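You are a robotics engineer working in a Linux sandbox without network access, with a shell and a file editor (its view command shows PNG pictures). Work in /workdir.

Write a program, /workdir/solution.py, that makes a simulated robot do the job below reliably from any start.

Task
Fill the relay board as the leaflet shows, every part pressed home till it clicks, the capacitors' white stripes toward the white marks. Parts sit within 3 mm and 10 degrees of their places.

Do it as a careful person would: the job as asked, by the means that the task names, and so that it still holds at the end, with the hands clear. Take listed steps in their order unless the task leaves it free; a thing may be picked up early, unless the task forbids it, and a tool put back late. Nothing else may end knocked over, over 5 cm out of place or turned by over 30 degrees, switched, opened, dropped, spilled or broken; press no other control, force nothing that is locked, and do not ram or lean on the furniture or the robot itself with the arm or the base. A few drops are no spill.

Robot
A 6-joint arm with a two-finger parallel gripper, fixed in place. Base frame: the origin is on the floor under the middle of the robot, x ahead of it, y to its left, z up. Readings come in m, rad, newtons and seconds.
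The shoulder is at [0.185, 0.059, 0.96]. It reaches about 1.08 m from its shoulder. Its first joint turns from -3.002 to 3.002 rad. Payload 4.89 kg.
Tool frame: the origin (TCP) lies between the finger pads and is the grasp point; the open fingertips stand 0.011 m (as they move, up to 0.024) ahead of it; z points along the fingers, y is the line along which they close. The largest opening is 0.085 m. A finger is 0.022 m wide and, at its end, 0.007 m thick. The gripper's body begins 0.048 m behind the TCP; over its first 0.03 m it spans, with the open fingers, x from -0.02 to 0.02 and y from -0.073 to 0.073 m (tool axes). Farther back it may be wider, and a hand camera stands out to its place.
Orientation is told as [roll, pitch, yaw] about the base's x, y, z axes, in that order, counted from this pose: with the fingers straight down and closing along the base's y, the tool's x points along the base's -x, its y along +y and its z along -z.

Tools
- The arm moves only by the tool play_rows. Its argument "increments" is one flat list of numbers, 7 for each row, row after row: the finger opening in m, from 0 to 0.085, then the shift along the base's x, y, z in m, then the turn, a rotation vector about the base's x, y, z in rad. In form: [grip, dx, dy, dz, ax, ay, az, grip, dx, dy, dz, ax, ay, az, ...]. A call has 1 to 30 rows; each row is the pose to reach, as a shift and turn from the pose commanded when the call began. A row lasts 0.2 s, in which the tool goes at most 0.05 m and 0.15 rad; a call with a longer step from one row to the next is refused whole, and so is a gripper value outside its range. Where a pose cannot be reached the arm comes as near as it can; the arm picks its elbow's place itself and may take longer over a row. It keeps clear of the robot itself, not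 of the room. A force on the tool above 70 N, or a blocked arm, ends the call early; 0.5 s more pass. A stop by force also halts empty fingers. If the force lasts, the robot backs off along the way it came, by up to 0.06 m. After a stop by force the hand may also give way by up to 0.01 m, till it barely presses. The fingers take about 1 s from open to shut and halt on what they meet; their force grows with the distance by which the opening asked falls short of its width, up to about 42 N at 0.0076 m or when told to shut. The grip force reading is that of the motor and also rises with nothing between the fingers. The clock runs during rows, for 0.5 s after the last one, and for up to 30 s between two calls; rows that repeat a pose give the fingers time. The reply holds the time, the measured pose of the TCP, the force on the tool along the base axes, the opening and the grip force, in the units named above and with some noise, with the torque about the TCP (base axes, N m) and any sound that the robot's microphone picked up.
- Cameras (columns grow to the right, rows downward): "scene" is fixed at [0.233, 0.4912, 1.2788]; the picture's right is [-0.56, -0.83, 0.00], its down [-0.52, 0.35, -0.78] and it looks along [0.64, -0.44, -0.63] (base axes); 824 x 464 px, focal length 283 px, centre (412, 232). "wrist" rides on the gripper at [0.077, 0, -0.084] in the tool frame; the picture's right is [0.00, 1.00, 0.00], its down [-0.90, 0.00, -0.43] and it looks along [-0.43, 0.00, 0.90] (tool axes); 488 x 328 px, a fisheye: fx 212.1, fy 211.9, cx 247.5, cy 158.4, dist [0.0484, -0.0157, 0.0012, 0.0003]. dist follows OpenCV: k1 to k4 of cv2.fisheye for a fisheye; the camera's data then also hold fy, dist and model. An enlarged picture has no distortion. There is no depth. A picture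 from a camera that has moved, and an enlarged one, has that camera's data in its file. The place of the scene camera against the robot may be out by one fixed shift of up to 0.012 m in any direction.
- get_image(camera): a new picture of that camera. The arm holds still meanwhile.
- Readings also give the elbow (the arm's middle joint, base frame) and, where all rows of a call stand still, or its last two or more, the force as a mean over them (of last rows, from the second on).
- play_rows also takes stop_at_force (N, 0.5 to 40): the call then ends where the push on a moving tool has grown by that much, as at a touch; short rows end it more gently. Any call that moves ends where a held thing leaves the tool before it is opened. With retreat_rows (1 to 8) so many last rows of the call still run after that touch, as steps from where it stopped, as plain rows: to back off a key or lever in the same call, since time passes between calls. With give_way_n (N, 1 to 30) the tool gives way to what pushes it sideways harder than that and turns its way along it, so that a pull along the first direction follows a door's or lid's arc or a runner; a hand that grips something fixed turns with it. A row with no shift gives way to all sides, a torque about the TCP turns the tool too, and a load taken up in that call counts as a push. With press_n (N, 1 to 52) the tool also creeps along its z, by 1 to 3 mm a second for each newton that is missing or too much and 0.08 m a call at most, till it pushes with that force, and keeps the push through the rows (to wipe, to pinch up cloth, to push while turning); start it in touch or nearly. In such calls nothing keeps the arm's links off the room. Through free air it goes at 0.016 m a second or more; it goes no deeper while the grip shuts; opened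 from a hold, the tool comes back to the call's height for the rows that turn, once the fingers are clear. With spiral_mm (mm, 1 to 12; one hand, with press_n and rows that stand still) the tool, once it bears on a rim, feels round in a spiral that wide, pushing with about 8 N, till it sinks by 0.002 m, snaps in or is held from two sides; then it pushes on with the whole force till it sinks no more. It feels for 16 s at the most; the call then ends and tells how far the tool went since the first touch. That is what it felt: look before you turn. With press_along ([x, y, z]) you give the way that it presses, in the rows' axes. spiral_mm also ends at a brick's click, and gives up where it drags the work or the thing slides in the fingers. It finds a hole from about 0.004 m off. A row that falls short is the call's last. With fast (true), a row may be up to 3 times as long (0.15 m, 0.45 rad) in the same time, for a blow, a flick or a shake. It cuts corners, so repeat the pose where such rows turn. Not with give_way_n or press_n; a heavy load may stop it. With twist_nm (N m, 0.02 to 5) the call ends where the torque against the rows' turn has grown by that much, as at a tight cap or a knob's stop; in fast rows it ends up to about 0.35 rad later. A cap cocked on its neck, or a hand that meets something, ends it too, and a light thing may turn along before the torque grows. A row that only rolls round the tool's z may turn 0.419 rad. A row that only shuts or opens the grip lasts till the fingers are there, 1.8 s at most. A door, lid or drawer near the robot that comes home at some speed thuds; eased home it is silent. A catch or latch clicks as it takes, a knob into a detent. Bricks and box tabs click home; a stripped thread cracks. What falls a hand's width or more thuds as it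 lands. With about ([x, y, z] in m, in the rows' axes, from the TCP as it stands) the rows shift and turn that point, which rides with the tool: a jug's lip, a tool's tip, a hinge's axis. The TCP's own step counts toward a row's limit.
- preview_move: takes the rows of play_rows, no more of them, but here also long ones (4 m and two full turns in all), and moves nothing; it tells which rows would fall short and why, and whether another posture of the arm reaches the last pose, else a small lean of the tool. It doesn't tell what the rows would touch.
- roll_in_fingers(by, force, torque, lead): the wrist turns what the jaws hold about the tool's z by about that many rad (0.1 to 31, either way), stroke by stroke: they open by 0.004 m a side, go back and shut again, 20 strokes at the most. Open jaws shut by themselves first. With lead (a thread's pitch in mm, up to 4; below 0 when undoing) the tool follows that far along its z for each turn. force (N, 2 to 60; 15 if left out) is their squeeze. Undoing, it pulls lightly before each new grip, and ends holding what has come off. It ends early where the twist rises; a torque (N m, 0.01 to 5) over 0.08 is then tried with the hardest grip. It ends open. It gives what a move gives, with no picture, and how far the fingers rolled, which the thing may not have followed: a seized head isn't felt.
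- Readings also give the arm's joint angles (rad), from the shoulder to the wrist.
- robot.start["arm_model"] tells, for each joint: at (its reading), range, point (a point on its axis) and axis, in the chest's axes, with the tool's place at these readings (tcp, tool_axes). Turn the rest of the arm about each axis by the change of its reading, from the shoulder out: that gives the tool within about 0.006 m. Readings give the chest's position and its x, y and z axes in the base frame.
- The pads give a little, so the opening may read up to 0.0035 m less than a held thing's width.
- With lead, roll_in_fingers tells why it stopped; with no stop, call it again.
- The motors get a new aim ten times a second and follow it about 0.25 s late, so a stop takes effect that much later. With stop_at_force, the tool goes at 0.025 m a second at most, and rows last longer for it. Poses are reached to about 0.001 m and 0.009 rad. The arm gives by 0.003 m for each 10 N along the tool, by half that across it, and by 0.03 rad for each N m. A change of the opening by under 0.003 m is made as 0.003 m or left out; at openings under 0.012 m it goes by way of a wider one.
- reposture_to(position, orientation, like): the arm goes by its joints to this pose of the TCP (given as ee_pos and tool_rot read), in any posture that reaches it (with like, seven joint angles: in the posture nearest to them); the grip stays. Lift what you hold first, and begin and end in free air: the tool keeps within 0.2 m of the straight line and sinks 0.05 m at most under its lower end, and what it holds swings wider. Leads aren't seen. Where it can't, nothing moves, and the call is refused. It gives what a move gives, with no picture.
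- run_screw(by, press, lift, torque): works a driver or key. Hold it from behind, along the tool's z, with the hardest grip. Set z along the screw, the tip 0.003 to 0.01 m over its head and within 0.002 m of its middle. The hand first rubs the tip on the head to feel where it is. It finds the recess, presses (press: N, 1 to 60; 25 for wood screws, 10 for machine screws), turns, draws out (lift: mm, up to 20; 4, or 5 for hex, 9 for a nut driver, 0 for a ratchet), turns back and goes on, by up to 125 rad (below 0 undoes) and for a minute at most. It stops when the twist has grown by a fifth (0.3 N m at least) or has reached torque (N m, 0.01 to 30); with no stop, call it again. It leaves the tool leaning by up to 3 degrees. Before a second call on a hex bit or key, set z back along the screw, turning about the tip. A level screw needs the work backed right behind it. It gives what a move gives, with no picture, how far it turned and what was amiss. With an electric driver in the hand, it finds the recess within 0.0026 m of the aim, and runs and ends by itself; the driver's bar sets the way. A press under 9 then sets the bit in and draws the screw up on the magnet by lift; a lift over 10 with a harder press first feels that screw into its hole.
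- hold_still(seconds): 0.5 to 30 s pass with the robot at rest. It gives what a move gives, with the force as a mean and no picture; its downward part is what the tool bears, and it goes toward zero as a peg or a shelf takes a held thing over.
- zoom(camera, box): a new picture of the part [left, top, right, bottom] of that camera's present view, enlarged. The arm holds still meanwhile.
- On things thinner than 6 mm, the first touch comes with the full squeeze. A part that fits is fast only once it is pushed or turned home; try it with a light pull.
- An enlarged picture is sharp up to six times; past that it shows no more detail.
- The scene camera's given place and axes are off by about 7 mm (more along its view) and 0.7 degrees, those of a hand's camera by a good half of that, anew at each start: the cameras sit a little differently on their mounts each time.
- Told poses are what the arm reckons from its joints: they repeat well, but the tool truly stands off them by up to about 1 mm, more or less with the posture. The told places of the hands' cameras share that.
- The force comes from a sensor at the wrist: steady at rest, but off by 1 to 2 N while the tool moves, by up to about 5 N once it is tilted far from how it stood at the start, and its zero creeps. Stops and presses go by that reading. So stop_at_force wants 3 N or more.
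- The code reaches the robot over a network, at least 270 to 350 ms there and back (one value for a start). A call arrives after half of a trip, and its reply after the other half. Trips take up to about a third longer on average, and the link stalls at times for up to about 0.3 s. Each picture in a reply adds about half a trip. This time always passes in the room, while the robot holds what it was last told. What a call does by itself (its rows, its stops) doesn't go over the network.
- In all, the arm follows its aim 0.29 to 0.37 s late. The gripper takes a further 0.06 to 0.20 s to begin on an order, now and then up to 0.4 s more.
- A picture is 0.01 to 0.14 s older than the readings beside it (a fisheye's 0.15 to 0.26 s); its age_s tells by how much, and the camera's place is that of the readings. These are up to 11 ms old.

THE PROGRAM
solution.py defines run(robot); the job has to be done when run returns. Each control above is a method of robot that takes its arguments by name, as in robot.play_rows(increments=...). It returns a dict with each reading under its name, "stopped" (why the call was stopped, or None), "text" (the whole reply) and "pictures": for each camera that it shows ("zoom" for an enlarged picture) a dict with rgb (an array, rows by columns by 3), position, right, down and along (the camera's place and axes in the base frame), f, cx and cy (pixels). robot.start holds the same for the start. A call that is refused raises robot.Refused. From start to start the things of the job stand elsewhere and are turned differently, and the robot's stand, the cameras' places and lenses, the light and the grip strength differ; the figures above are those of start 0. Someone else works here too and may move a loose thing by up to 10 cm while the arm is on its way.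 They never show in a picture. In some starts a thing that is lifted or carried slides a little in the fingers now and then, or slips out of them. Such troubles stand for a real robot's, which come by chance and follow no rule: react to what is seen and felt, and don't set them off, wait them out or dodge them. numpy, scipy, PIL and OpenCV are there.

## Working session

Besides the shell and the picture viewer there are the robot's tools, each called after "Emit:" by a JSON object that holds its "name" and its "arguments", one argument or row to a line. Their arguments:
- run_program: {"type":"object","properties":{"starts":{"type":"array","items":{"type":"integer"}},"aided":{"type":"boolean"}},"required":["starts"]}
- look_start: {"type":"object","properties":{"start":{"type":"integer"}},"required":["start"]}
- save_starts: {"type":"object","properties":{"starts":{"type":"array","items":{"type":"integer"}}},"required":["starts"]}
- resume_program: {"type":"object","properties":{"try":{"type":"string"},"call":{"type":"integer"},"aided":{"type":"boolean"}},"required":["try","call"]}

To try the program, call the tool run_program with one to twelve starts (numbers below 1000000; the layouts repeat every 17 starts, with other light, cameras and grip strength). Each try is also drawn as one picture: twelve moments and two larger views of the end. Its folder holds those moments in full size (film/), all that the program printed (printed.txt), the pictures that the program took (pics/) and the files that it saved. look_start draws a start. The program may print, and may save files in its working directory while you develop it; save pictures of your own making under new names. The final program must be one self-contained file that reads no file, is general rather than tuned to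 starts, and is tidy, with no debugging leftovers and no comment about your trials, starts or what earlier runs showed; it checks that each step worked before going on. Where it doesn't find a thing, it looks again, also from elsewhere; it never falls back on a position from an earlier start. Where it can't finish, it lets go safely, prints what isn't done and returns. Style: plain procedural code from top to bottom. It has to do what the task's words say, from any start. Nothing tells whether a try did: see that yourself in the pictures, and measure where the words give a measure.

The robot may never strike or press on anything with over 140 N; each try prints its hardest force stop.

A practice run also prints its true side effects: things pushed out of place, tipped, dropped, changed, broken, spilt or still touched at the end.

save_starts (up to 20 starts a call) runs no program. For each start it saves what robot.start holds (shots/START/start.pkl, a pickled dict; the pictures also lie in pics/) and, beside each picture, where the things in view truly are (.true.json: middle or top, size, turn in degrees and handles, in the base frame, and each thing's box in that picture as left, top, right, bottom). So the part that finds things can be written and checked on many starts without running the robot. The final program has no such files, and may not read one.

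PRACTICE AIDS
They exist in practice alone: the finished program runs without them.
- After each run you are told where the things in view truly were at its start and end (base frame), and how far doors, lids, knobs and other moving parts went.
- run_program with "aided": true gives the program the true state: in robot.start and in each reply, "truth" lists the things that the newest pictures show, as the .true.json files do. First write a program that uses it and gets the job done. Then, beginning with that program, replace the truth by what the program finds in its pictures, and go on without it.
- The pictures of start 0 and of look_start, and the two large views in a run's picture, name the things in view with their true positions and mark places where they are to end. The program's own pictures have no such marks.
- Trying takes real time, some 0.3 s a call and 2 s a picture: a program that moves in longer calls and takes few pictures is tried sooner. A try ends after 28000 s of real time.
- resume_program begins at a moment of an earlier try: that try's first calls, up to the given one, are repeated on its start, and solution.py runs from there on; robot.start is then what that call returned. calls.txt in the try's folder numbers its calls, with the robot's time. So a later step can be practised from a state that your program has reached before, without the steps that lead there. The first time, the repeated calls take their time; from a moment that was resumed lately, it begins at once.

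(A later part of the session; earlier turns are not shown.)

```bash
cd /workdir && cat src/d_edge.py src/e_colour.py src/f_find.py
```

```text
# ---------------------------------------------------------------- fitting shapes to pictures

def project(view, points):
    """Pixel places (column, row) and depths of points in the base frame."""
    local = (points - view.camera[:3, 3]) @ view.camera[:3, :3]
    depth = np.maximum(local[..., 2], 1.0)
    return view.f * local[..., :2] / depth[..., None] + view.centre, depth


def inside(view, pixels, margin=2):
    return ((pixels > margin) & (pixels < np.array(view.rgb.shape[1::-1]) - 1 - margin)).all(-1)


def sample(image, pixels):
    flat = pixels.reshape(len(pixels), -1, 2).astype(np.float32)
    values = cv2.remap(image, flat, None, cv2.INTER_LINEAR, borderMode=cv2.BORDER_REPLICATE)
    return values.reshape(pixels.shape[:-1] + image.shape[2:])


def edge_strength(view, pixels, along, across, offsets):
    """Contrast across lines through the pixels, at the given offsets, whatever the brightness."""
    line = (pixels + offsets[:, None, None] * across).astype(np.float32)
    step = (2.5 * along).astype(np.float32)
    profile = sum(sample(view.smooth, line + k * step) for k in (-1, 0, 1))
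    level = profile.mean(0)
    slope = np.gradient(profile, axis=0) / (level + level.mean(1, keepdims=True) + 60)
    grey = (slope[..., 0] + slope[..., 1] + slope[..., 2]) ** 2 / 9
    power = 3 * (slope[..., 0] ** 2 + slope[..., 1] ** 2 + slope[..., 2] ** 2) - 8 * grey
    return np.sqrt(np.maximum(power, 0)).T * 2 / (offsets[1] - offsets[0])


def match_edges(form, at, view, reach, others=(), tinted=False):
    """Pair the visible edge points of a shape with picture edges no more than reach away.

    If tinted, the outline of the shape's body prefers edges where the body's colour ends.
    """
    eye = view.camera[:3, 3]
    index, local, tangent, outward, outline = seen_edges(form, apply(inverse(at), eye))
    world = apply(at, local)
    pixels, depth = project(view, world)
    keep = inside(view, pixels, 5) & ~hidden(world, eye, [*view.hand, *others])
    if keep.sum() < 3:
        return None
    index, local, tangent, outward, outline, world, pixels, depth = (
        a[keep] for a in (index, local, tangent, outward, outline, world, pixels, depth))
    along = unit(project(view, world + 0.1 * tangent @ at[:3, :3].T)[0] - pixels)
    across = along[:, ::-1] * [-1, 1]
    scale = depth / view.f
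    limit = max(reach / np.median(scale), 1.6)
    offsets = np.linspace(-1, 1, 2 * int(min(limit, 11) + 2) + 1) * (limit + 1.5)
    strength = edge_strength(view, pixels, along, across, offsets)
    left, middle, right = strength[:, :-2], strength[:, 1:-1], strength[:, 2:]
    merit = np.sqrt(middle) * np.exp(-0.7 * (offsets[1:-1] / limit) ** 2) * ((middle >= left) & (middle >= right))
    if tinted:
        out = np.sign(dot(project(view, world + outward @ at[:3, :3].T)[0] - pixels, across))[:, None]
        line = pixels[:, None] + offsets[None, 1:-1, None] * across[:, None]
        within, without = (sample(colour_map(view, form.solids[0].colour), line + (side * out * across)[:, None])
                           for side in (-2.5, 2.5))
        body = outline & form.body[index]
        merit[body] *= 0.3 + np.clip(within - without, 0, 1)[body]
    best = np.arange(len(index)), merit.argmax(1)
    left, middle, right = left[best], middle[best], right[best]
    fraction = np.clip(0.5 * (right - left) / np.maximum(2 * middle - left - right, 1e-6), -0.5, 0.5)
    error = (offsets[1:-1][best[1]] + fraction * (offsets[1] - offsets[0])) * scale
    clarity = np.where(merit[best] > 0, middle ** 2 / (middle ** 2 + 0.035 ** 2), 0)
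    slant = dot(pixels - view.centre, across) / view.f
    normal = np.c_[across, -slant] @ view.camera[:3, :3].T
    soft = ~outline & (form.edges[index, 12] > 0)
    return Record(index=index, local=local, world=world, pixels=pixels, normal=normal, error=error, scale=scale,
                  clarity=clarity, weight=clarity * np.where(soft, 0.2, 1.0), soft=soft)


def solve(rows, errors, weights, tolerance, stiffness, pull):
    """Robust least squares, with a spring of the given stiffness that pulls toward a prior."""
    step = np.zeros(rows.shape[1])
    for widen in (2.0, 1.3, 1.0, 1.0):
        w = weights / (1 + ((errors - rows @ step) / (tolerance * widen)) ** 2) ** 2
        step = np.linalg.solve((rows.T * w) @ rows + stiffness, (rows.T * w) @ errors + stiffness @ pull)
    return step


def refine(form, at, views, reaches, give, others=(), prior=None):
    """Slide a shape onto the picture edges. give is the 6 x 6 stiffness that holds it to the prior."""
    prior = at if prior is None else prior
    for reach in reaches:
        matches = [m for m in (match_edges(form, at, v, reach, others, reach > 2) for v in views) if m]
        if not matches:
            break
        normal = np.vstack([m.normal for m in matches]) @ at[:3, :3]
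        local = np.vstack([m.local for m in matches])
        error, weight, scale = (np.concatenate([getattr(m, k) for m in matches]) for k in ("error", "weight", "scale"))
        rows = np.c_[normal, np.cross(local, normal)]
        at = nudged(at, solve(rows, error, weight, np.maximum(0.5 * reach, 0.8 * scale), give,
                              twist_between(at, prior)))
    return at


# ---------------------------------------------------------------- colours

TABLE_TINT = np.array([1.22, 1.0, 0.76], np.float32)
TINTS = {  # hue and its spread in degrees, least and greatest saturation
    "blue": (111, 16, 0.10, 1), "purple": (75, 17, 0.10, 1), "board": (195, 9, 0.12, 1), "green": (212, 17, 0.13, 1),
    "yellow": (276, 11, 0.34, 1), "gold": (283, 11, 0.38, 1), "orange": (305, 13, 0.45, 1), "red": (328, 12, 0.38, 1),
    "pink": (332, 14, 0.09, 0.36), "table": (301, 12, 0.17, 0.42), "cream": (285, 50, -1, 0.17),
    "white": (0, 360, -1, 0.15), "paper": (0, 360, -1, 0.16), "clear": (295, 40, -1, 0.22)}
PALE = ["metal", "grey", "black", "board", "pink", "cream", "white", "clear"]
LIKE = {"green": ["board"], "red": ["pink"], "yellow": ["gold"], "gold": ["yellow"],
        "cream": PALE, "white": PALE, "paper": PALE, "clear": PALE + list(TINTS)}
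cameras = Record(white={"wrist": np.ones(3, np.float32), "scene": np.ones(3, np.float32)}, mount=None)


def ramp(value, width):
    return np.clip(0.5 + value / width, 0, 1)


def colour_map(view, colour):
    """For each pixel, from 0 to 1, how much it looks like this colour."""
    if not view.maps:
        red, green, blue = np.moveaxis(view.smooth / cameras.white[view.source], 2, 0)
        level = np.maximum(np.maximum(red, green), blue) + 10
        size, hue = cv2.cartToPolar((red - green) * 0.707, (2 * blue - red - green) * 0.408, angleInDegrees=True)
        view.maps.update(hue=hue, saturation=size / level, black=ramp(0.4 - level / np.median(level), 0.3))
    if colour not in view.maps:
        hue, spread, least, most = TINTS[colour]
        saturation = view.maps["saturation"]
        off = abs((view.maps["hue"] - hue + 180) % 360 - 180) * (saturation > 0.07)
        view.maps[colour] = (ramp(spread - off, 8) * ramp(saturation - least, 0.1)
                             * ramp(most - saturation, 0.12)).astype(np.float32)
    return view.maps[colour]


def grid(frame, xs, ys, z):
    """Points in a level plane, by rows and columns, given in a frame that lies on the table."""
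    return apply(frame, np.stack([*np.meshgrid(xs, ys), np.full((len(ys), len(xs)), z)], -1))


def shadow(view, things, colours=None, margin=3):
    """Mask of the pixels that these things take up; with colours, only their solids of those colours."""
    mask = np.zeros(view.rgb.shape[:2], np.uint8)
    for form, at in things:
        for solid in form.solids:
            if colours is None or solid.colour in colours:
                pixels, depth = project(view, apply(at, corners(solid.low, solid.high)))
                if (depth > 20).sum() > 2:
                    hull = cv2.convexHull(pixels[depth > 20].clip(-9e3, 9e3).round().astype(np.int32))
                    cv2.fillConvexPoly(mask, hull, 1)
    return cv2.dilate(mask, np.ones((2 * margin + 1,) * 2, np.uint8))


def from_above(views, colour, points, known=()):
    """How much each point of a grid has this colour in the views, and how many views show it."""
    total, count, most = np.zeros((3, *points.shape[:2]), np.float32)
    for view in views:
        pixels = project(view, points)[0]
        masked = shadow(view, view.hand) | shadow(view, known, [colour, "paper", *LIKE.get(colour, [])], 1)
        seen = inside(view, pixels) & (sample(masked, pixels) == 0)
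        level = seen * sample(colour_map(view, colour), pixels)
        total, count, most = total + level, count + seen, np.maximum(most, level)
    return 0.7 * total / np.maximum(count, 1) + 0.3 * most, count


def rectangles(level, seen, step, width, depth, turns):
    """How much brighter than its rim a rectangle is about each cell, at the best of these turns."""
    half = int(np.hypot(width, depth) / 2 / step + 12 / step)
    x, y = np.meshgrid(*[np.arange(-half, half + 1) * step] * 2)
    scores = []
    for a in turns:
        out = np.maximum(abs(x * np.cos(a) + y * np.sin(a)) - width / 2, abs(y * np.cos(a) - x * np.sin(a)) - depth / 2)
        means = []
        for region in ((out < 0) & (out > -25), (out > 2) & (out < 12)):
            kernel = (region / region.sum()).astype(np.float32)
            share = cv2.filter2D(seen.astype(np.float32), -1, kernel, borderType=cv2.BORDER_CONSTANT)
            total = cv2.filter2D(level * seen, -1, kernel, borderType=cv2.BORDER_CONSTANT)
            means.append((total / np.maximum(share, 0.05), share))
        scores.append((means[0][0] - means[1][0]) * np.minimum(1, 1.3 * means[0][1]) * (means[1][1] > 0.2))
    return np.max(scores, 0), np.asarray(turns)[np.argmax(scores, 0)]


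def find_rectangles(views, colour, frame, reach, size, turns, known=(), step=3.0, most=1):
    """Poses and contrasts of the best level rectangles of this colour within reach of a frame's origin."""
    xs, ys = (np.arange(-r - size[0] * 0.7, r + size[0] * 0.7, step) for r in reach)
    level, count = from_above(views, colour, grid(frame, xs, ys, size[2]), known)
    score, turned = rectangles(level, count > 0, step, *size[:2], turns)
    score *= (abs(xs) < reach[0]) & (abs(ys) < reach[1])[:, None]
    found = []
    for _ in range(most):
        row, column = np.unravel_index(score.argmax(), score.shape)
        found.append((frame @ pose([xs[column], ys[row], 0], turn(Z * turned[row, column])), score.max()))
        score[np.hypot(xs - xs[column], ys[:, None] - ys[row]) < 0.75 * size[1]] = -1
    return found


# ---------------------------------------------------------------- finding how a part lies

LOOSE = np.diag([0.02] * 3 + [20] * 3)
world = Record(board=None, foams=[None, None], leaflet=None, parts=[])


def level_give(at, slide=0.02, tilt=3000):
    """Stiffness that lets a thing slide and turn on the table, but hardly rise or tilt."""
    up = np.outer(at[2, :3], at[2, :3])
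    return np.block([[slide * np.eye(3) + tilt / 1000 * up, 0 * up], [0 * up, 10 * up + tilt * (np.eye(3) - up)]])


def resting(part, up, heading, place):
    """Pose of a part that rests at this place with the given one of its axes up."""
    level = unit(np.cross(up, Z)) if abs(up[2]) < 0.9 else X
    axes = turn(Z * heading) @ np.array([level, np.cross(up, level), up])
    if part.barrel and abs(up[2]) < 0.9:
        below = part.high[0]
    else:
        below = -((corners(part.form.low, part.form.high) - part.middle) @ up).min()
    return pose(place + Z * below - axes @ part.middle, axes)


def colour_match(form, at, view, others):
    """How well each pixel on a shape has its colour, and how much of the body's colour lies round it."""
    eye = view.camera[:3, 3]
    pixels, depth = project(view, apply(at, corners(form.low - 3, form.high + 3)))
    pixels = np.stack(np.meshgrid(*np.linspace(pixels.min(0), pixels.max(0), 48).T), -1)
    rays = np.c_[(pixels.reshape(-1, 2) - view.centre) / view.f, np.ones(48 * 48)] @ view.camera[:3, :3].T
    back = inverse(at)
    far = cast(form, apply(back, eye), rays @ back[:3, :3].T).min(0)
    hit = np.isfinite(far)
    points = eye + np.where(hit, far, depth.mean())[:, None] * rays
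    seen = inside(view, pixels).ravel() & ~hidden(points, eye, [*view.hand, *others])
    local, body = apply(back, points), sample(colour_map(view, form.solids[0].colour), pixels).ravel()
    agreement, other = body.copy(), (1 - body) * (1 - 0.6 * sample(colour_map(view, "table"), pixels).ravel())
    for solid in form.paint:
        if solid.colour != form.solids[0].colour:
            within = ((local > solid.low - 0.05) & (local < solid.high + 0.05)).all(1)
            mark = sample(colour_map(view, "red"), pixels).ravel() if solid.colour == "red" else other
            agreement[within] = mark[within]
    rim = cv2.dilate(hit.reshape(48, 48).astype(np.uint8), np.ones((5, 5), np.uint8)).ravel() > hit
    return agreement[seen & hit], body[seen & rim]


def edge_support(form, at, views, others=(), reach=1.0):
    """The share of a shape's edges that the views bear out, and the same weighed by how many they show."""
    found = count = 0.0
    for view in views:
        match = match_edges(form, at, view, reach, others)
        if match:
            found += (match.weight * np.exp(-(match.error / np.maximum(0.4 * reach, 0.7 * match.scale)) ** 2)).sum()
            count += np.where(match.soft, 0.2, 1).sum()
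    return found / (count + 5), (found - 0.4 * count) / (0.3 * len(form.edges) * len(views))


def judge(form, at, views, others=(), reach=1.0):
    """How well a shape at this pose explains the views, in edges and in colours."""
    on, around = (np.concatenate(m) for m in zip(*(colour_match(form, at, view, others) for view in views)))
    return edge_support(form, at, views, others, reach)[1] + on.sum() / (len(on) + 5) - around.sum() / (len(around) + 5)


def alike(part, a, b, degrees=35):
    """Whether two poses of a part are turned about the same, where its symmetries are allowed for."""
    return max(np.trace((a @ way)[:3, :3].T @ b[:3, :3]) for way in part.ways) > 1 + 2 * np.cos(degrees * DEG)


def other_ways(part, at):
    """The poses that fill about the same room: rolled about the part's axis, or end for end."""
    if abs(at[2, 2]) > 0.7 and part.rests[0] is Z:
        return [at]
    rolls = np.arange(0, 360, 20 if part.barrel else 90) * DEG
    ends = [np.eye(3)] + [turn(unit(at[2, :3] * (X + Y)) * np.pi)] * int(abs(at[2, 2]) < 0.7)
    ways = []
    for way in (at @ pose(part.middle, end @ turn(Z * a)) @ pose(-part.middle) for end in ends for a in rolls):
        if len(part.ways) == 1 or not any(alike(part, way, known) for known in ways):
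            ways.append(way)
    return ways


def best_fit(part, starts, views, others, close=True):
    """Fit the part from each starting pose. Gives the best score and its pose."""
    rough = [refine(part.coarse, at, views[:2], (7, 4, 2.1), level_give(at), others) for at in starts]
    rough.sort(key=lambda at: -judge(part.coarse, at, views[:2], others, 2.0))
    fits = [refine(part.coarse, at, views, (3, 2.1, 1.2, 0.8), LOOSE if close else level_give(at, 0.02, 300), others)
            for at in rough[:3]]
    return max(((judge(part.coarse, at, views, others), at) for at in fits), key=lambda fit: fit[0])


def best_way(part, at, views, others):
    """Settle which way round a part lies. Gives its pose, its score and its lead over the other ways."""
    ways = sorted(other_ways(part, at), key=lambda way: -judge(part.coarse, way, views, others, 2.5))
    fits = [refine(part.coarse, way, views, (2.1, 1.2, 0.8), LOOSE, others) for way in ways[:8]]
    scores = np.array([judge(part.form, at, views, others) for at in fits])
    best = refine(part.form, fits[scores.argmax()], views, (1.2, 0.8, 0.5), LOOSE, others)
    second = max((score for score, at in zip(scores, fits) if not alike(part, at, best)), default=0)
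    return best, scores.max(), scores.max() - second


def rested(part, at):
    """The pose in which a part lies flat on the table, if this one is hardly another."""
    up = at[2, :3]
    flat = unit(up * (X + Y)) if part.barrel and abs(up[2]) < 0.7 else np.sign(up) * (abs(up) == abs(up).max())
    level = pose(axes=at[:3, :3] @ turn(np.cross(flat, up)))
    level[:3, 3] = apply(at, part.middle) - apply(level, part.middle)
    drop = apply(level, part.middle)[2] - apply(resting(part, flat, 0, world.board[:3, 3]), part.middle)[2]
    return shifted(level, -drop * Z) if flat @ up > np.cos(4 * DEG) and drop < 1.2 else at


def lying_near(part, place):
    """Poses in which a part may rest at a place."""
    starts = []
    for at in (resting(part, up, heading * DEG, place) for up in part.rests for heading in range(0, 360, 30)):
        if len(part.ways) == 1 or not any(alike(part, at, known, 10) for known in starts):
            starts.append(at)
    return starts


def views_of(point, views, others, most=3):
    """The sharpest of the views that show this point."""
    good = [v for v in views if inside(v, project(v, point)[0], 12) and not in_the_way(v.hand, point, 8, [v])
            and not in_the_way(others, point + 8 * Z, 0, [v])]
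    return sorted(good, key=lambda v: np.linalg.norm(v.camera[:3, 3] - point) / v.f)[:most]


def fixtures():
    found = [(BOARD, world.board), (LEAFLET, world.leaflet), *zip(FOAMS, world.foams)]
    return [(form, at) for form, at in found if at is not None]


def things(but=None):
    return fixtures() + [(p.coarse, p.at) for p in world.parts if p.at is not None and p is not but]


def loose_parts():
    return [part for part in world.parts if part.at is not None and not part.home]


def find_leaflet(views):
    turns = np.arange(-30, 31, 3) * DEG
    spot, _ = find_rectangles(views, "paper", world.board @ pose([0, 240, 0]), (120, 100), (421, 70, 20), turns,
                              [(BOARD, world.board)], 5)[0]
    fits = [spot @ pose([x, -35, 0], turn(-29.7 * DEG * X)) for x in (-12, 0, 12)]
    fits = [refine(LEAFLET, at, views, (14, 9, 5, 3, 2), level_give(at)) for at in fits]
    world.leaflet = max(fits, key=lambda at: edge_support(LEAFLET, at, views, reach=3)[1])


def find_foam(side, views):
    """Find the left (0) or the right (1) foam block."""
    near, form = world.board @ pose([560 * side - 280, 0, 0]), FOAMS[side]
    spot, _ = find_rectangles(views, "pink", near, (150, 150), (196, 124, 18), np.arange(-40, 41, 4) * DEG, step=4)[0]
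    world.foams[side] = refine(form, spot, views, (7, 4, 2.5, 1.5, 1), level_give(spot))


def colour_spots(part, views, frame, reach, known, most=1):
    """Places within reach of a frame's origin where the part's colour stands out, and by how much."""
    size = np.sort(part.high - part.low)[::-1]
    turns = span(0, np.pi, 15 * DEG) if size[0] > 60 else [0]
    footprint = (*(size[:2] if size[0] > 60 else [np.sqrt(size[0] * size[1])] * 2), 0.7 * size[2])
    found = find_rectangles(views, part.colour, frame, reach, footprint, turns, known, most=most)
    return [(spot[:3, 3], contrast) for spot, contrast in found if contrast > 0.15]


def middle_of(part):
    return apply(part.at, part.middle)


def lose(part, near):
    """Forget how a part lies; it is to be looked for near this point."""
    part.at, part.last_seen = None, near


def find_parts(parts, views):
    """Give each of these parts the place in the views that suits it best, if there is one."""
    area = world.board @ pose([0, 125, 0])
    for group in ([p for p in parts if p.colour not in PALE], *([p for p in parts if p.colour == c] for c in PALE)):
        known, fits = things(), []
        for part in {p.name: p for p in group}.values():
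            spots = colour_spots(part, views, area, (560, 325), known, 5)
            for place, contrast in spots:
                seen = views_of(place + 12 * Z, views, known)
                if seen and contrast > 0.35 * spots[0][1]:
                    others = in_the_way(known, place + 12 * Z, part.form.radius + 5, seen)
                    score, at = best_fit(part, lying_near(part, place), seen, others, close=False)
                    fits.append((score + contrast, part.name, at))
        for score, name, at in sorted(fits, key=lambda fit: -fit[0]):
            part = next((p for p in group if p.name == name and p.at is None), None)
            if part and score > 0.6 and all(np.linalg.norm(apply(at, part.middle) - middle_of(p)) > 14
                                            for p in world.parts if p.at is not None):
                part.at, part.score = at, score
    for view in views:
        view.maps = {}


def fit_closely(part, views):
    """Fit a part to close views of the place where it is thought to be. Gives its score and lead."""
    known, ground = things(but=part), np.r_[middle_of(part)[:2], world.board[2, 3]]
    place = (colour_spots(part, views, pose(ground), (22, 22), known) or [(ground, 0)])[0][0]
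    others = in_the_way(known, middle_of(part), part.form.radius + 10, views)
    rough = best_fit(part, [part.at, *lying_near(part, place)], views, others)[1]
    at, score, lead = best_way(part, rough, views, others)
    part.at = rested(part, at)
    return score, lead
```

```bash
cd /workdir && cat src/g_arm.py src/h_room.py src/i_look.py
```

```text
# ---------------------------------------------------------------- moving the arm

DOWN = np.diag([-1.0, 1, -1])
JOINT_LOW, JOINT_HIGH = np.array([-2.9, -1.5, 0.22, -1.0, 0.45, -2.9]), np.array([2.9, 1.8, 2.75, 4.6, 2.7, 2.9])
arm = Record(robot=None, shoulder=None, aim=None, tool=None, opening=85.0, width=85.0, force=None, clicks=0,
             held=None, hold=None, taken_at=None)


class Trouble(Exception):
    """A step didn't work."""


def take(reply):
    axes = Rotation.from_euler("xyz", reply["tool_rot"]).as_matrix() @ DOWN
    arm.tool, arm.width = pose(1000 * np.array(reply["ee_pos"]), axes), 1000 * reply["gripper_width"]
    arm.force = np.array(reply.get("mean force", reply["wrist_force"]))
    arm.clicks += any(sound in str(reply.get("heard")) for sound in ("snap", "click"))


def posture(tools):
    """For tool poses: base turn, wrist pitch, wrist roll and tool spin, and the wrist's place in the arm's plane."""
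    wrist = tools[..., :3, 3] - 242 * tools[..., :3, 2] - arm.shoulder
    out = np.sqrt(np.maximum(wrist[..., 0] ** 2 + wrist[..., 1] ** 2 - 134 ** 2, 1))
    base = np.arctan2(wrist[..., 1], wrist[..., 0]) - np.arctan2(134, out)
    m = turn(-base[..., None] * Z) @ tools[..., :3, :3] @ DOWN
    pitch = np.arctan2(m[..., 0, 2], m[..., 2, 2])
    angles = np.stack([base, pitch, -np.arcsin(m[..., 1, 2].clip(-1, 1)), np.arctan2(m[..., 1, 0], m[..., 1, 1])], -1)
    return angles, out - 100 * np.cos(pitch), wrist[..., 2] + 100 * np.sin(pitch)


def arm_links(tools):
    """Whether the arm reaches these tool poses, and points along its wrist and forearm."""
    angles, out, up = posture(tools)
    base, pitch, roll, spin = angles.T
    elbow = np.arccos(np.clip((out ** 2 + up ** 2 - 425 ** 2 - 392 ** 2) / (2 * 425 * 392), -1, 1))
    lift = np.arctan2(out, up) - np.arctan2(392 * np.sin(elbow), 425 + 392 * np.cos(elbow))
    joints = np.c_[base, lift, elbow, lift + elbow - pitch, np.pi / 2 - roll, -spin]
    links = [np.c_[out - back * np.sin(lift + elbow), np.full(len(out), side), up - back * np.cos(lift + elbow)]
             for back, side in ((0, 140), (0, 65), (0, 0), (90, 0), (180, 0))]
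    points = np.einsum("nij,knj->nki", turn(base[:, None] * Z), links) + arm.shoulder
    return ((joints > JOINT_LOW) & (joints < JOINT_HIGH)).all(1), points


def eased(count):
    """Shares of a way for rows that start and stop gently, and are never longer than 1 / count."""
    if count <= 1:
        return np.ones(1)
    rows = int(np.ceil(count)) + 3
    speeds = np.minimum(np.minimum(np.arange(rows) + 1, rows - np.arange(rows)) / 3, 1)
    return np.cumsum(speeds) / speeds.sum()


def line(a, b, step=45):
    shift, spin = b[:3, 3] - a[:3, 3], turn_between(a, b)
    return [pose(a[:3, 3] + s * shift, turn(s * spin) @ a[:3, :3])
            for s in eased(max(distance(a, b) / step, angle(a, b) / 0.125))]


def swing(a, b, step):
    """A straight way between two poses on which the wrist's joints turn evenly."""
    start, end = posture(a)[0], posture(b)[0]

    def between(share):
        angles = start + share * (end - start)
        axes = turn(angles[0] * Z) @ Rotation.from_euler("YXZ", angles[1:]).as_matrix() @ DOWN
        return pose(a[:3, 3] + share * (b[:3, 3] - a[:3, 3]), axes)

    spin = max(angle(between(s), between(s + 0.1)) for s in np.arange(10) / 10) * 10
    return [between(s) for s in eased(max(distance(a, b) / step, spin / 0.122))]


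def play(poses, **options):
    """One call of rows. Gives why it stopped early, or None."""
    rows = [[arm.opening / 1000, *(p[:3, 3] - arm.aim[:3, 3]) / 1000, *turn_between(arm.aim, p)] for p in poses]
    width = arm.width
    reply = arm.robot.play_rows(increments=[float(value) for row in rows for value in row], **options)
    take(reply)
    arm.aim = arm.tool if reply["stopped"] else poses[-1]
    if arm.held and (arm.width < width - 4 or "left the tool" in str(reply["stopped"])):
        lose(arm.held, arm.tool[:3, 3])
        arm.held = None
        raise Trouble("it slipped out of the fingers")
    return reply["stopped"]


def follow(path, rest=1):
    """Go through free air along these poses, and rest there for some rows."""
    path = path + path[-1:] * rest
    while path:
        count = next((i for i, p in enumerate(path[:30]) if angle(arm.aim, p) > 2.0), 30)
        stopped = play(path[:count])
        path = path[count:]
        if stopped:
            raise Trouble(f"the arm was {stopped}")
    if distance(arm.aim, arm.tool) > 4 or angle(arm.aim, arm.tool) > 0.04:
        note("short", twist_between(arm.aim, arm.tool), posture(arm.aim)[0], _D.joints)  #DBG
        arm.aim = arm.tool
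        raise Trouble("the arm fell short")


def move(target, step=45, rest=1):
    follow(line(arm.aim, target, step), rest)


def feel(target, force, step=4.5, start=None):
    """Go slowly to a pose, by way of start if given, until the force grows by so much. Gives whether it did."""
    path = [] if start is None else line(arm.aim, start, 3)
    start = arm.aim if start is None else start
    count = int(np.clip(np.ceil(distance(start, target) / step), 1, 29 - len(path)))
    shift, spin = (target - start)[:3, 3], turn_between(start, target)
    path += [pose(start[:3, 3] + s * shift, turn(s * spin) @ start[:3, :3]) for s in np.arange(1, count + 1) / count]
    return bool(play(path + [target], stop_at_force=force))


def set_fingers(opening):
    arm.opening = float(np.clip(opening, 0, 85))
    play([arm.aim] * 2)


# ---------------------------------------------------------------- keeping clear

CELL, CORNER, CELLS = 1.5, np.array([100.0, -1000.0]), (900, 1340)
BACK = shape([block("wall", 0, 540, 0, 1600, 120, 900), block("box", 490, 420, 0, 230, 130, 100)], 999)


def height_map(present):
    """Heights of the table and of these things on it, each grown sideways for fingers, hand and arm."""
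    heights = np.full(CELLS, world.board[2, 3], np.float32)
    for form, at in [(BACK, world.board), *present]:
        back = inverse(at)
        for solid in form.solids:
            box = (apply(at, corners(solid.low, solid.high))[:, :2] - CORNER) / CELL
            (x0, y0), (x1, y1) = np.clip([box.min(0) - 1, box.max(0) + 2], 0, CELLS).astype(int)
            xy = np.mgrid[x0:x1, y0:y1].reshape(2, -1).T * CELL + CORNER
            grown = Record(lows=solid.low[None], highs=solid.high[None], barrels=[solid.barrel])
            drop = cast(grown, apply(back, np.c_[xy, np.full(len(xy), 2000)]), -back[:3, 2], -0.2)
            heights[x0:x1, y0:y1] = np.maximum(heights[x0:x1, y0:y1], 2000 - drop.reshape(x1 - x0, y1 - y0))
    return [cv2.dilate(heights, np.ones((n, n), np.uint8)) for n in (3, 11, 55)]


def height_at(heights, points):
    cells = np.clip((points[..., :2] - CORNER) / CELL + 0.5, 0, np.array(CELLS) - 1).astype(int)
    return heights[cells[..., 0], cells[..., 1]]


def above(heights, points):
    """For each set of points, how far the lowest one is above the map."""
    return (points[..., 2] - height_at(heights, points)).min(-1)


def carried(tools, points):
    return points @ tools[:, :3, :3].transpose(0, 2, 1) + tools[:, None, :3, 3]


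def has_room(tools, opening, heights, spare=None):
    """Whether the arm reaches each of these poses with nothing in the hand's way.

    With spare, that much more must be free below it, and the fingers keep farther off too.
    """
    free, links = arm_links(tools)
    free &= above(heights[2], links) > 55
    fingers = finger_poses(tools, opening)
    for on_finger, on_hand in zip(FINGER_POINTS, HAND_POINTS):
        for finger in fingers:
            free[free] = above(heights[bool(spare)], carried(finger[free], on_finger)) > (spare or 1.3)
        free[free] = above(heights[1], carried(tools[free], on_hand)) > 6 + (spare or 0)
    return free


def route(origin, target, heights):
    """The lowest free way between two poses: up, across and down. None if there is none."""
    for rise in (0, 12, 24, 36, 50, 70, 100, 140, 190, 250, 320):
        level = min(origin[2, 3], target[2, 3]) + rise
        start, end = (shifted(p, Z * max(0, level - p[2, 3])) for p in (origin, target))
        across = swing(start, end, 30 if arm.held else 45)
        check = np.array([start] + [p for a, b in zip([start] + across, across) for p in line(a, b, 20)[1::2] or [b]])
        if arm.held and above(heights[1], carried(check @ arm.hold, arm.held.skin)).min() < 7:
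            continue
        if has_room(check, max(arm.opening, arm.width), heights, 9).all():
            return (line(origin, start, 30) if start[2, 3] > origin[2, 3] else []) + across + (
                line(end, target, 30) if end[2, 3] > target[2, 3] else [])
    return None


def drawn_in(tool):
    """The same pose, but well within the arm's reach and above everything on the table."""
    middle = waiting_pose()
    return pose((tool[:3, 3] * (X + Y) + middle[:3, 3] * (X + Y + 2 * Z)) / 2, tool[:3, :3])


def find_way(target, heights):
    """A free way from where the arm is: direct if there is one, else by way of poses nearer to the robot."""
    first, last = drawn_in(arm.aim), drawn_in(target)
    for stops in ([], [first], [last], [first, last], [first, waiting_pose(), last]):
        pieces = [route(a, b, heights) for a, b in zip([arm.aim] + stops, stops + [target])]
        if all(pieces):
            return sum(pieces, [])
    return None


def travel(target, heights, rest=1):
    path = find_way(target, heights)
    if path is None:
        raise Trouble("there is no free way")
    follow(path, rest)


def waiting_pose():
    return pose(apply(world.board, [0, -130, 240]), DOWN)


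# ---------------------------------------------------------------- looking

def camera_pose(picture):
    axes = np.array([picture["right"], picture["down"], picture["along"]]).T
    return pose(1000 * np.array(picture["position"]), Rotation.from_matrix(axes).as_matrix())


def new_view(picture, source):
    rgb = np.asarray(picture["rgb"])[..., :3]
    view = Record(rgb=rgb, smooth=cv2.GaussianBlur(rgb.astype(np.float32), (0, 0), 0.8), camera=camera_pose(picture),
                  f=picture["f"], centre=np.array([picture["cx"], picture["cy"]]) - 0.5, source=source, maps={}, hand=[])
    if source == "wrist":
        view.camera, view.tool = arm.tool @ cameras.mount, arm.tool
        view.hand = [(FINGER, at) for at in finger_poses(arm.tool, arm.width)]
    return view


def picture(point, radius):
    """An enlarged picture from the wrist camera of the space round a point."""
    lens = arm.robot.start["pictures"]["wrist"]
    local = apply(inverse(arm.tool @ cameras.mount), point)
    off = np.arctan2(np.hypot(*local[:2]), local[2])
    bent = off * (1 + sum(k * off ** (2 * i + 2) for i, k in enumerate(lens["dist"])))
    half = int(np.clip(lens["f"] * np.arctan(radius / np.linalg.norm(local)), 40, 112))
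    middle = unit(local[:2]) * bent * lens["f"] + [lens["cx"], lens["cy"]]
    column, row = np.clip(middle, half, np.array(lens["rgb"].shape[1::-1]) - half).astype(int).tolist()
    reply = arm.robot.zoom(camera="wrist", box=[column - half, row - half, column + half, row + half])
    return new_view(reply["pictures"]["zoom"], "wrist")


def slanted(heading, slant):
    """Direction that leans from the vertical toward a heading."""
    return np.array([np.cos(heading) * np.sin(slant), np.sin(heading) * np.sin(slant), np.cos(slant)])


def viewpoints(point, toward, far, inward=10 * DEG):
    """Tool poses, at all spins, whose camera sees a point from this direction and distance."""
    sight = turn(-inward * Y) @ Z
    level = unit(np.cross(toward, X))
    frame = np.array([level, np.cross(-toward, level), -toward]).T
    axes = frame @ turn(span(0, 2 * np.pi, 20 * DEG)[:, None] * Z) @ np.array([np.cross(Y, sight), Y, sight])
    return np.array([pose(point + far * toward - a @ cameras.mount[:3, 3], a) for a in axes])


def effort(tools):
    """A measure of the time that the arm needs to get to these poses."""
    turning = np.linalg.norm(posture(tools)[0] - posture(arm.aim)[0], axis=-1)
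    return np.maximum(turning / 0.6, np.linalg.norm(tools[..., :3, 3] - arm.aim[:3, 3], axis=-1) / 220)


def look(point, radius, choices, heights, spin=None):
    """Take a picture from the first of the choices (direction, distance) that the hand can get to."""
    for toward, far in choices:
        tools = viewpoints(point, toward, far)
        cost = effort(tools) if spin is None else abs(posture(tools)[0][:, 3] - spin)
        cost[~has_room(tools, arm.opening, heights, 12)] = np.inf
        path = np.isfinite(cost.min()) and find_way(tools[cost.argmin()], heights)
        if path:
            follow(path, rest=3)
            return picture(point, radius)
    return None


def calibrate(views):
    """Fit the board's pose and the wrist camera's true place on its mount to views of the board."""
    give, prior = np.diag([0.03] * 3 + [30] * 3 + [0.3] * 3 + [3e4] * 3), cameras.mount
    for reach in (7, 5, 3, 2, 1.4, 1, 0.7):
        rows, errors, weights = [], [], []
        for view in views:
            view.camera = view.tool @ cameras.mount
            match = match_edges(BOARD, world.board, view, reach)
            if match:
                on_board, in_camera = match.normal @ world.board[:3, :3], match.normal @ view.camera[:3, :3]
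                seen = apply(inverse(view.camera), match.world)
                rows.append(np.c_[on_board, np.cross(match.local, on_board), -in_camera, -np.cross(seen, in_camera)])
                errors.append(match.error)
                weights.append(match.weight)
        step = solve(np.vstack(rows), np.concatenate(errors), np.concatenate(weights), 0.5 * reach, give,
                     np.r_[np.zeros(6), twist_between(cameras.mount, prior)])
        world.board, cameras.mount = nudged(world.board, step[:6]), nudged(cameras.mount, step[6:])
    for view in views:
        view.camera = view.tool @ cameras.mount


def balance(views):
    """Take the wrist camera's colour cast from the bare table round the board."""
    ring = grid(world.board, np.arange(-400, 400, 8), np.array([-170, -150, -130, 130, 150]), 0)
    colours = np.vstack([sample(v.smooth, pixels)[inside(v, pixels)] for v in views for pixels in project(v, ring)[:1]])
    cameras.white["wrist"] = np.median(colours / (colours[:, 1:2] + 1), 0) / TABLE_TINT
    for view in views:
        view.maps = {}


def scan(heights, turned=0.0):
    """Overlapping pictures of the whole table, taken at a slant so that the lamps don't glare."""
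    views, stops = [], [(x, -50) for x in (400, 200, 0, -200, -400)] + [(x, 210) for x in (-400, -220, 0, 220, 400)]
    for number, (x, y) in enumerate(stops):
        heading = np.pi + turned + (35 * DEG if number % 2 else -35 * DEG)
        choices = [(slanted(heading + change * DEG, slant * DEG), far) for far in (430, 500)
                   for slant in (24, 34, 12) for change in (0, 40, -40)]
        views.append(look(apply(world.board, [x, y, 0]), 250, choices, heights))
    return [view for view in views if view]


def around(heading, slant, far):
    """Directions and distances for a look, starting with the wanted one."""
    changes = [(turned, lower, back) for turned in (0, 25, -25, 50, -50, 80, -80) for lower in (0, 12, 25, 40)
               for back in (0, 50, 120)]
    changes.sort(key=lambda c: abs(c[0]) + 2.2 * c[1] + 0.7 * c[2])
    return [(slanted(heading + turned * DEG, slant - lower * DEG), far + back) for turned, lower, back in changes]


def air(height):
    """A layer over the table that the hand keeps out of while things in it may be unknown."""
    return shape([block("air", 0, 150, 0, 1400, 700, height)], 999), world.board


def find_board():
    """Find the board in the scene camera, scan the table, and calibrate the wrist camera on the board."""
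    start, size = arm.robot.start, (289, 199, 16.6)
    cameras.mount = inverse(arm.tool) @ camera_pose(start["pictures"]["wrist"])
    scene, ahead = new_view(start["pictures"]["scene"], "scene"), pose([700, 0, 740], turn(-90 * DEG * Z))
    world.board = find_rectangles([scene], "board", ahead, (350, 250), size, np.arange(-90, 90, 6) * DEG, step=6)[0][0]
    views = scan(height_map([air(270)]))
    world.board = find_rectangles(views, "board", world.board, (45, 45), size, np.arange(-6, 7, 1.5) * DEG)[0][0]
    calibrate(views)
    balance(views)
    find_leaflet(views)
    heights = height_map([*fixtures(), air(60)])
    stops = ((60, 0, 270, 32, 1.9), (-50, 20, 90, 32, 0.8), (0, 0, 0, 18, 0), (-70, 0, 270, 30, -0.3),
             (50, 0, 210, 32, -1.0), (-60, 0, 150, 32, -1.9))
    close = [look(apply(world.board, [x, y, 25]), 110, around(heading * DEG, slant * DEG, 230), heights, spin)
             for x, y, heading, slant, spin in stops]
    calibrate([view for view in close if view])
    for view in views:
        view.camera = view.tool @ cameras.mount
    return views


def examine(part):
    """Look closely at a part from both its ends, and settle how it lies."""
    heights, views, score, place = height_map([*things(), air(45)]), [], 0, middle_of(part)
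    for turned in (20, 200, 320, 140):
        axis = part.at[:3, 2 if abs(part.at[2, 2]) < 0.7 else 0]
        view = look(middle_of(part), 62, around(np.arctan2(axis[1], axis[0]) + turned * DEG, 40 * DEG, 200), heights)
        views += [view] if view else []
        if len(views) > 1:
            score, lead = fit_closely(part, views)
            note("examine", part.name, len(views), score, lead, at=part.at)  #DBG
            if score > 0.9 and lead > 0.08 or score < 0.2:
                break
    if score < 0.55:
        lose(part, place)
        raise Trouble("it isn't where it was")


def search(part):
    """Look for a part round the place where it was last seen, then all over the table."""
    heights = height_map([*things(), air(60)])
    if part.last_seen is not None:
        place = np.r_[part.last_seen[:2], world.board[2, 3]]
        views = [look(place, 190, around(heading * DEG, 25 * DEG, 330), heights) for heading in (100, 180, 260)]
        find_parts([part], [view for view in views if view])
        note("searched near", part.name, part.at is not None and part.score, at=part.at)  #DBG
    if part.at is None:
        find_parts([part], scan(heights))
        note("searched all", part.name, part.at is not None and part.score, at=part.at)  #DBG
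    if part.at is None:
        part.last_seen = None
        raise Trouble("it is nowhere to be seen")
```

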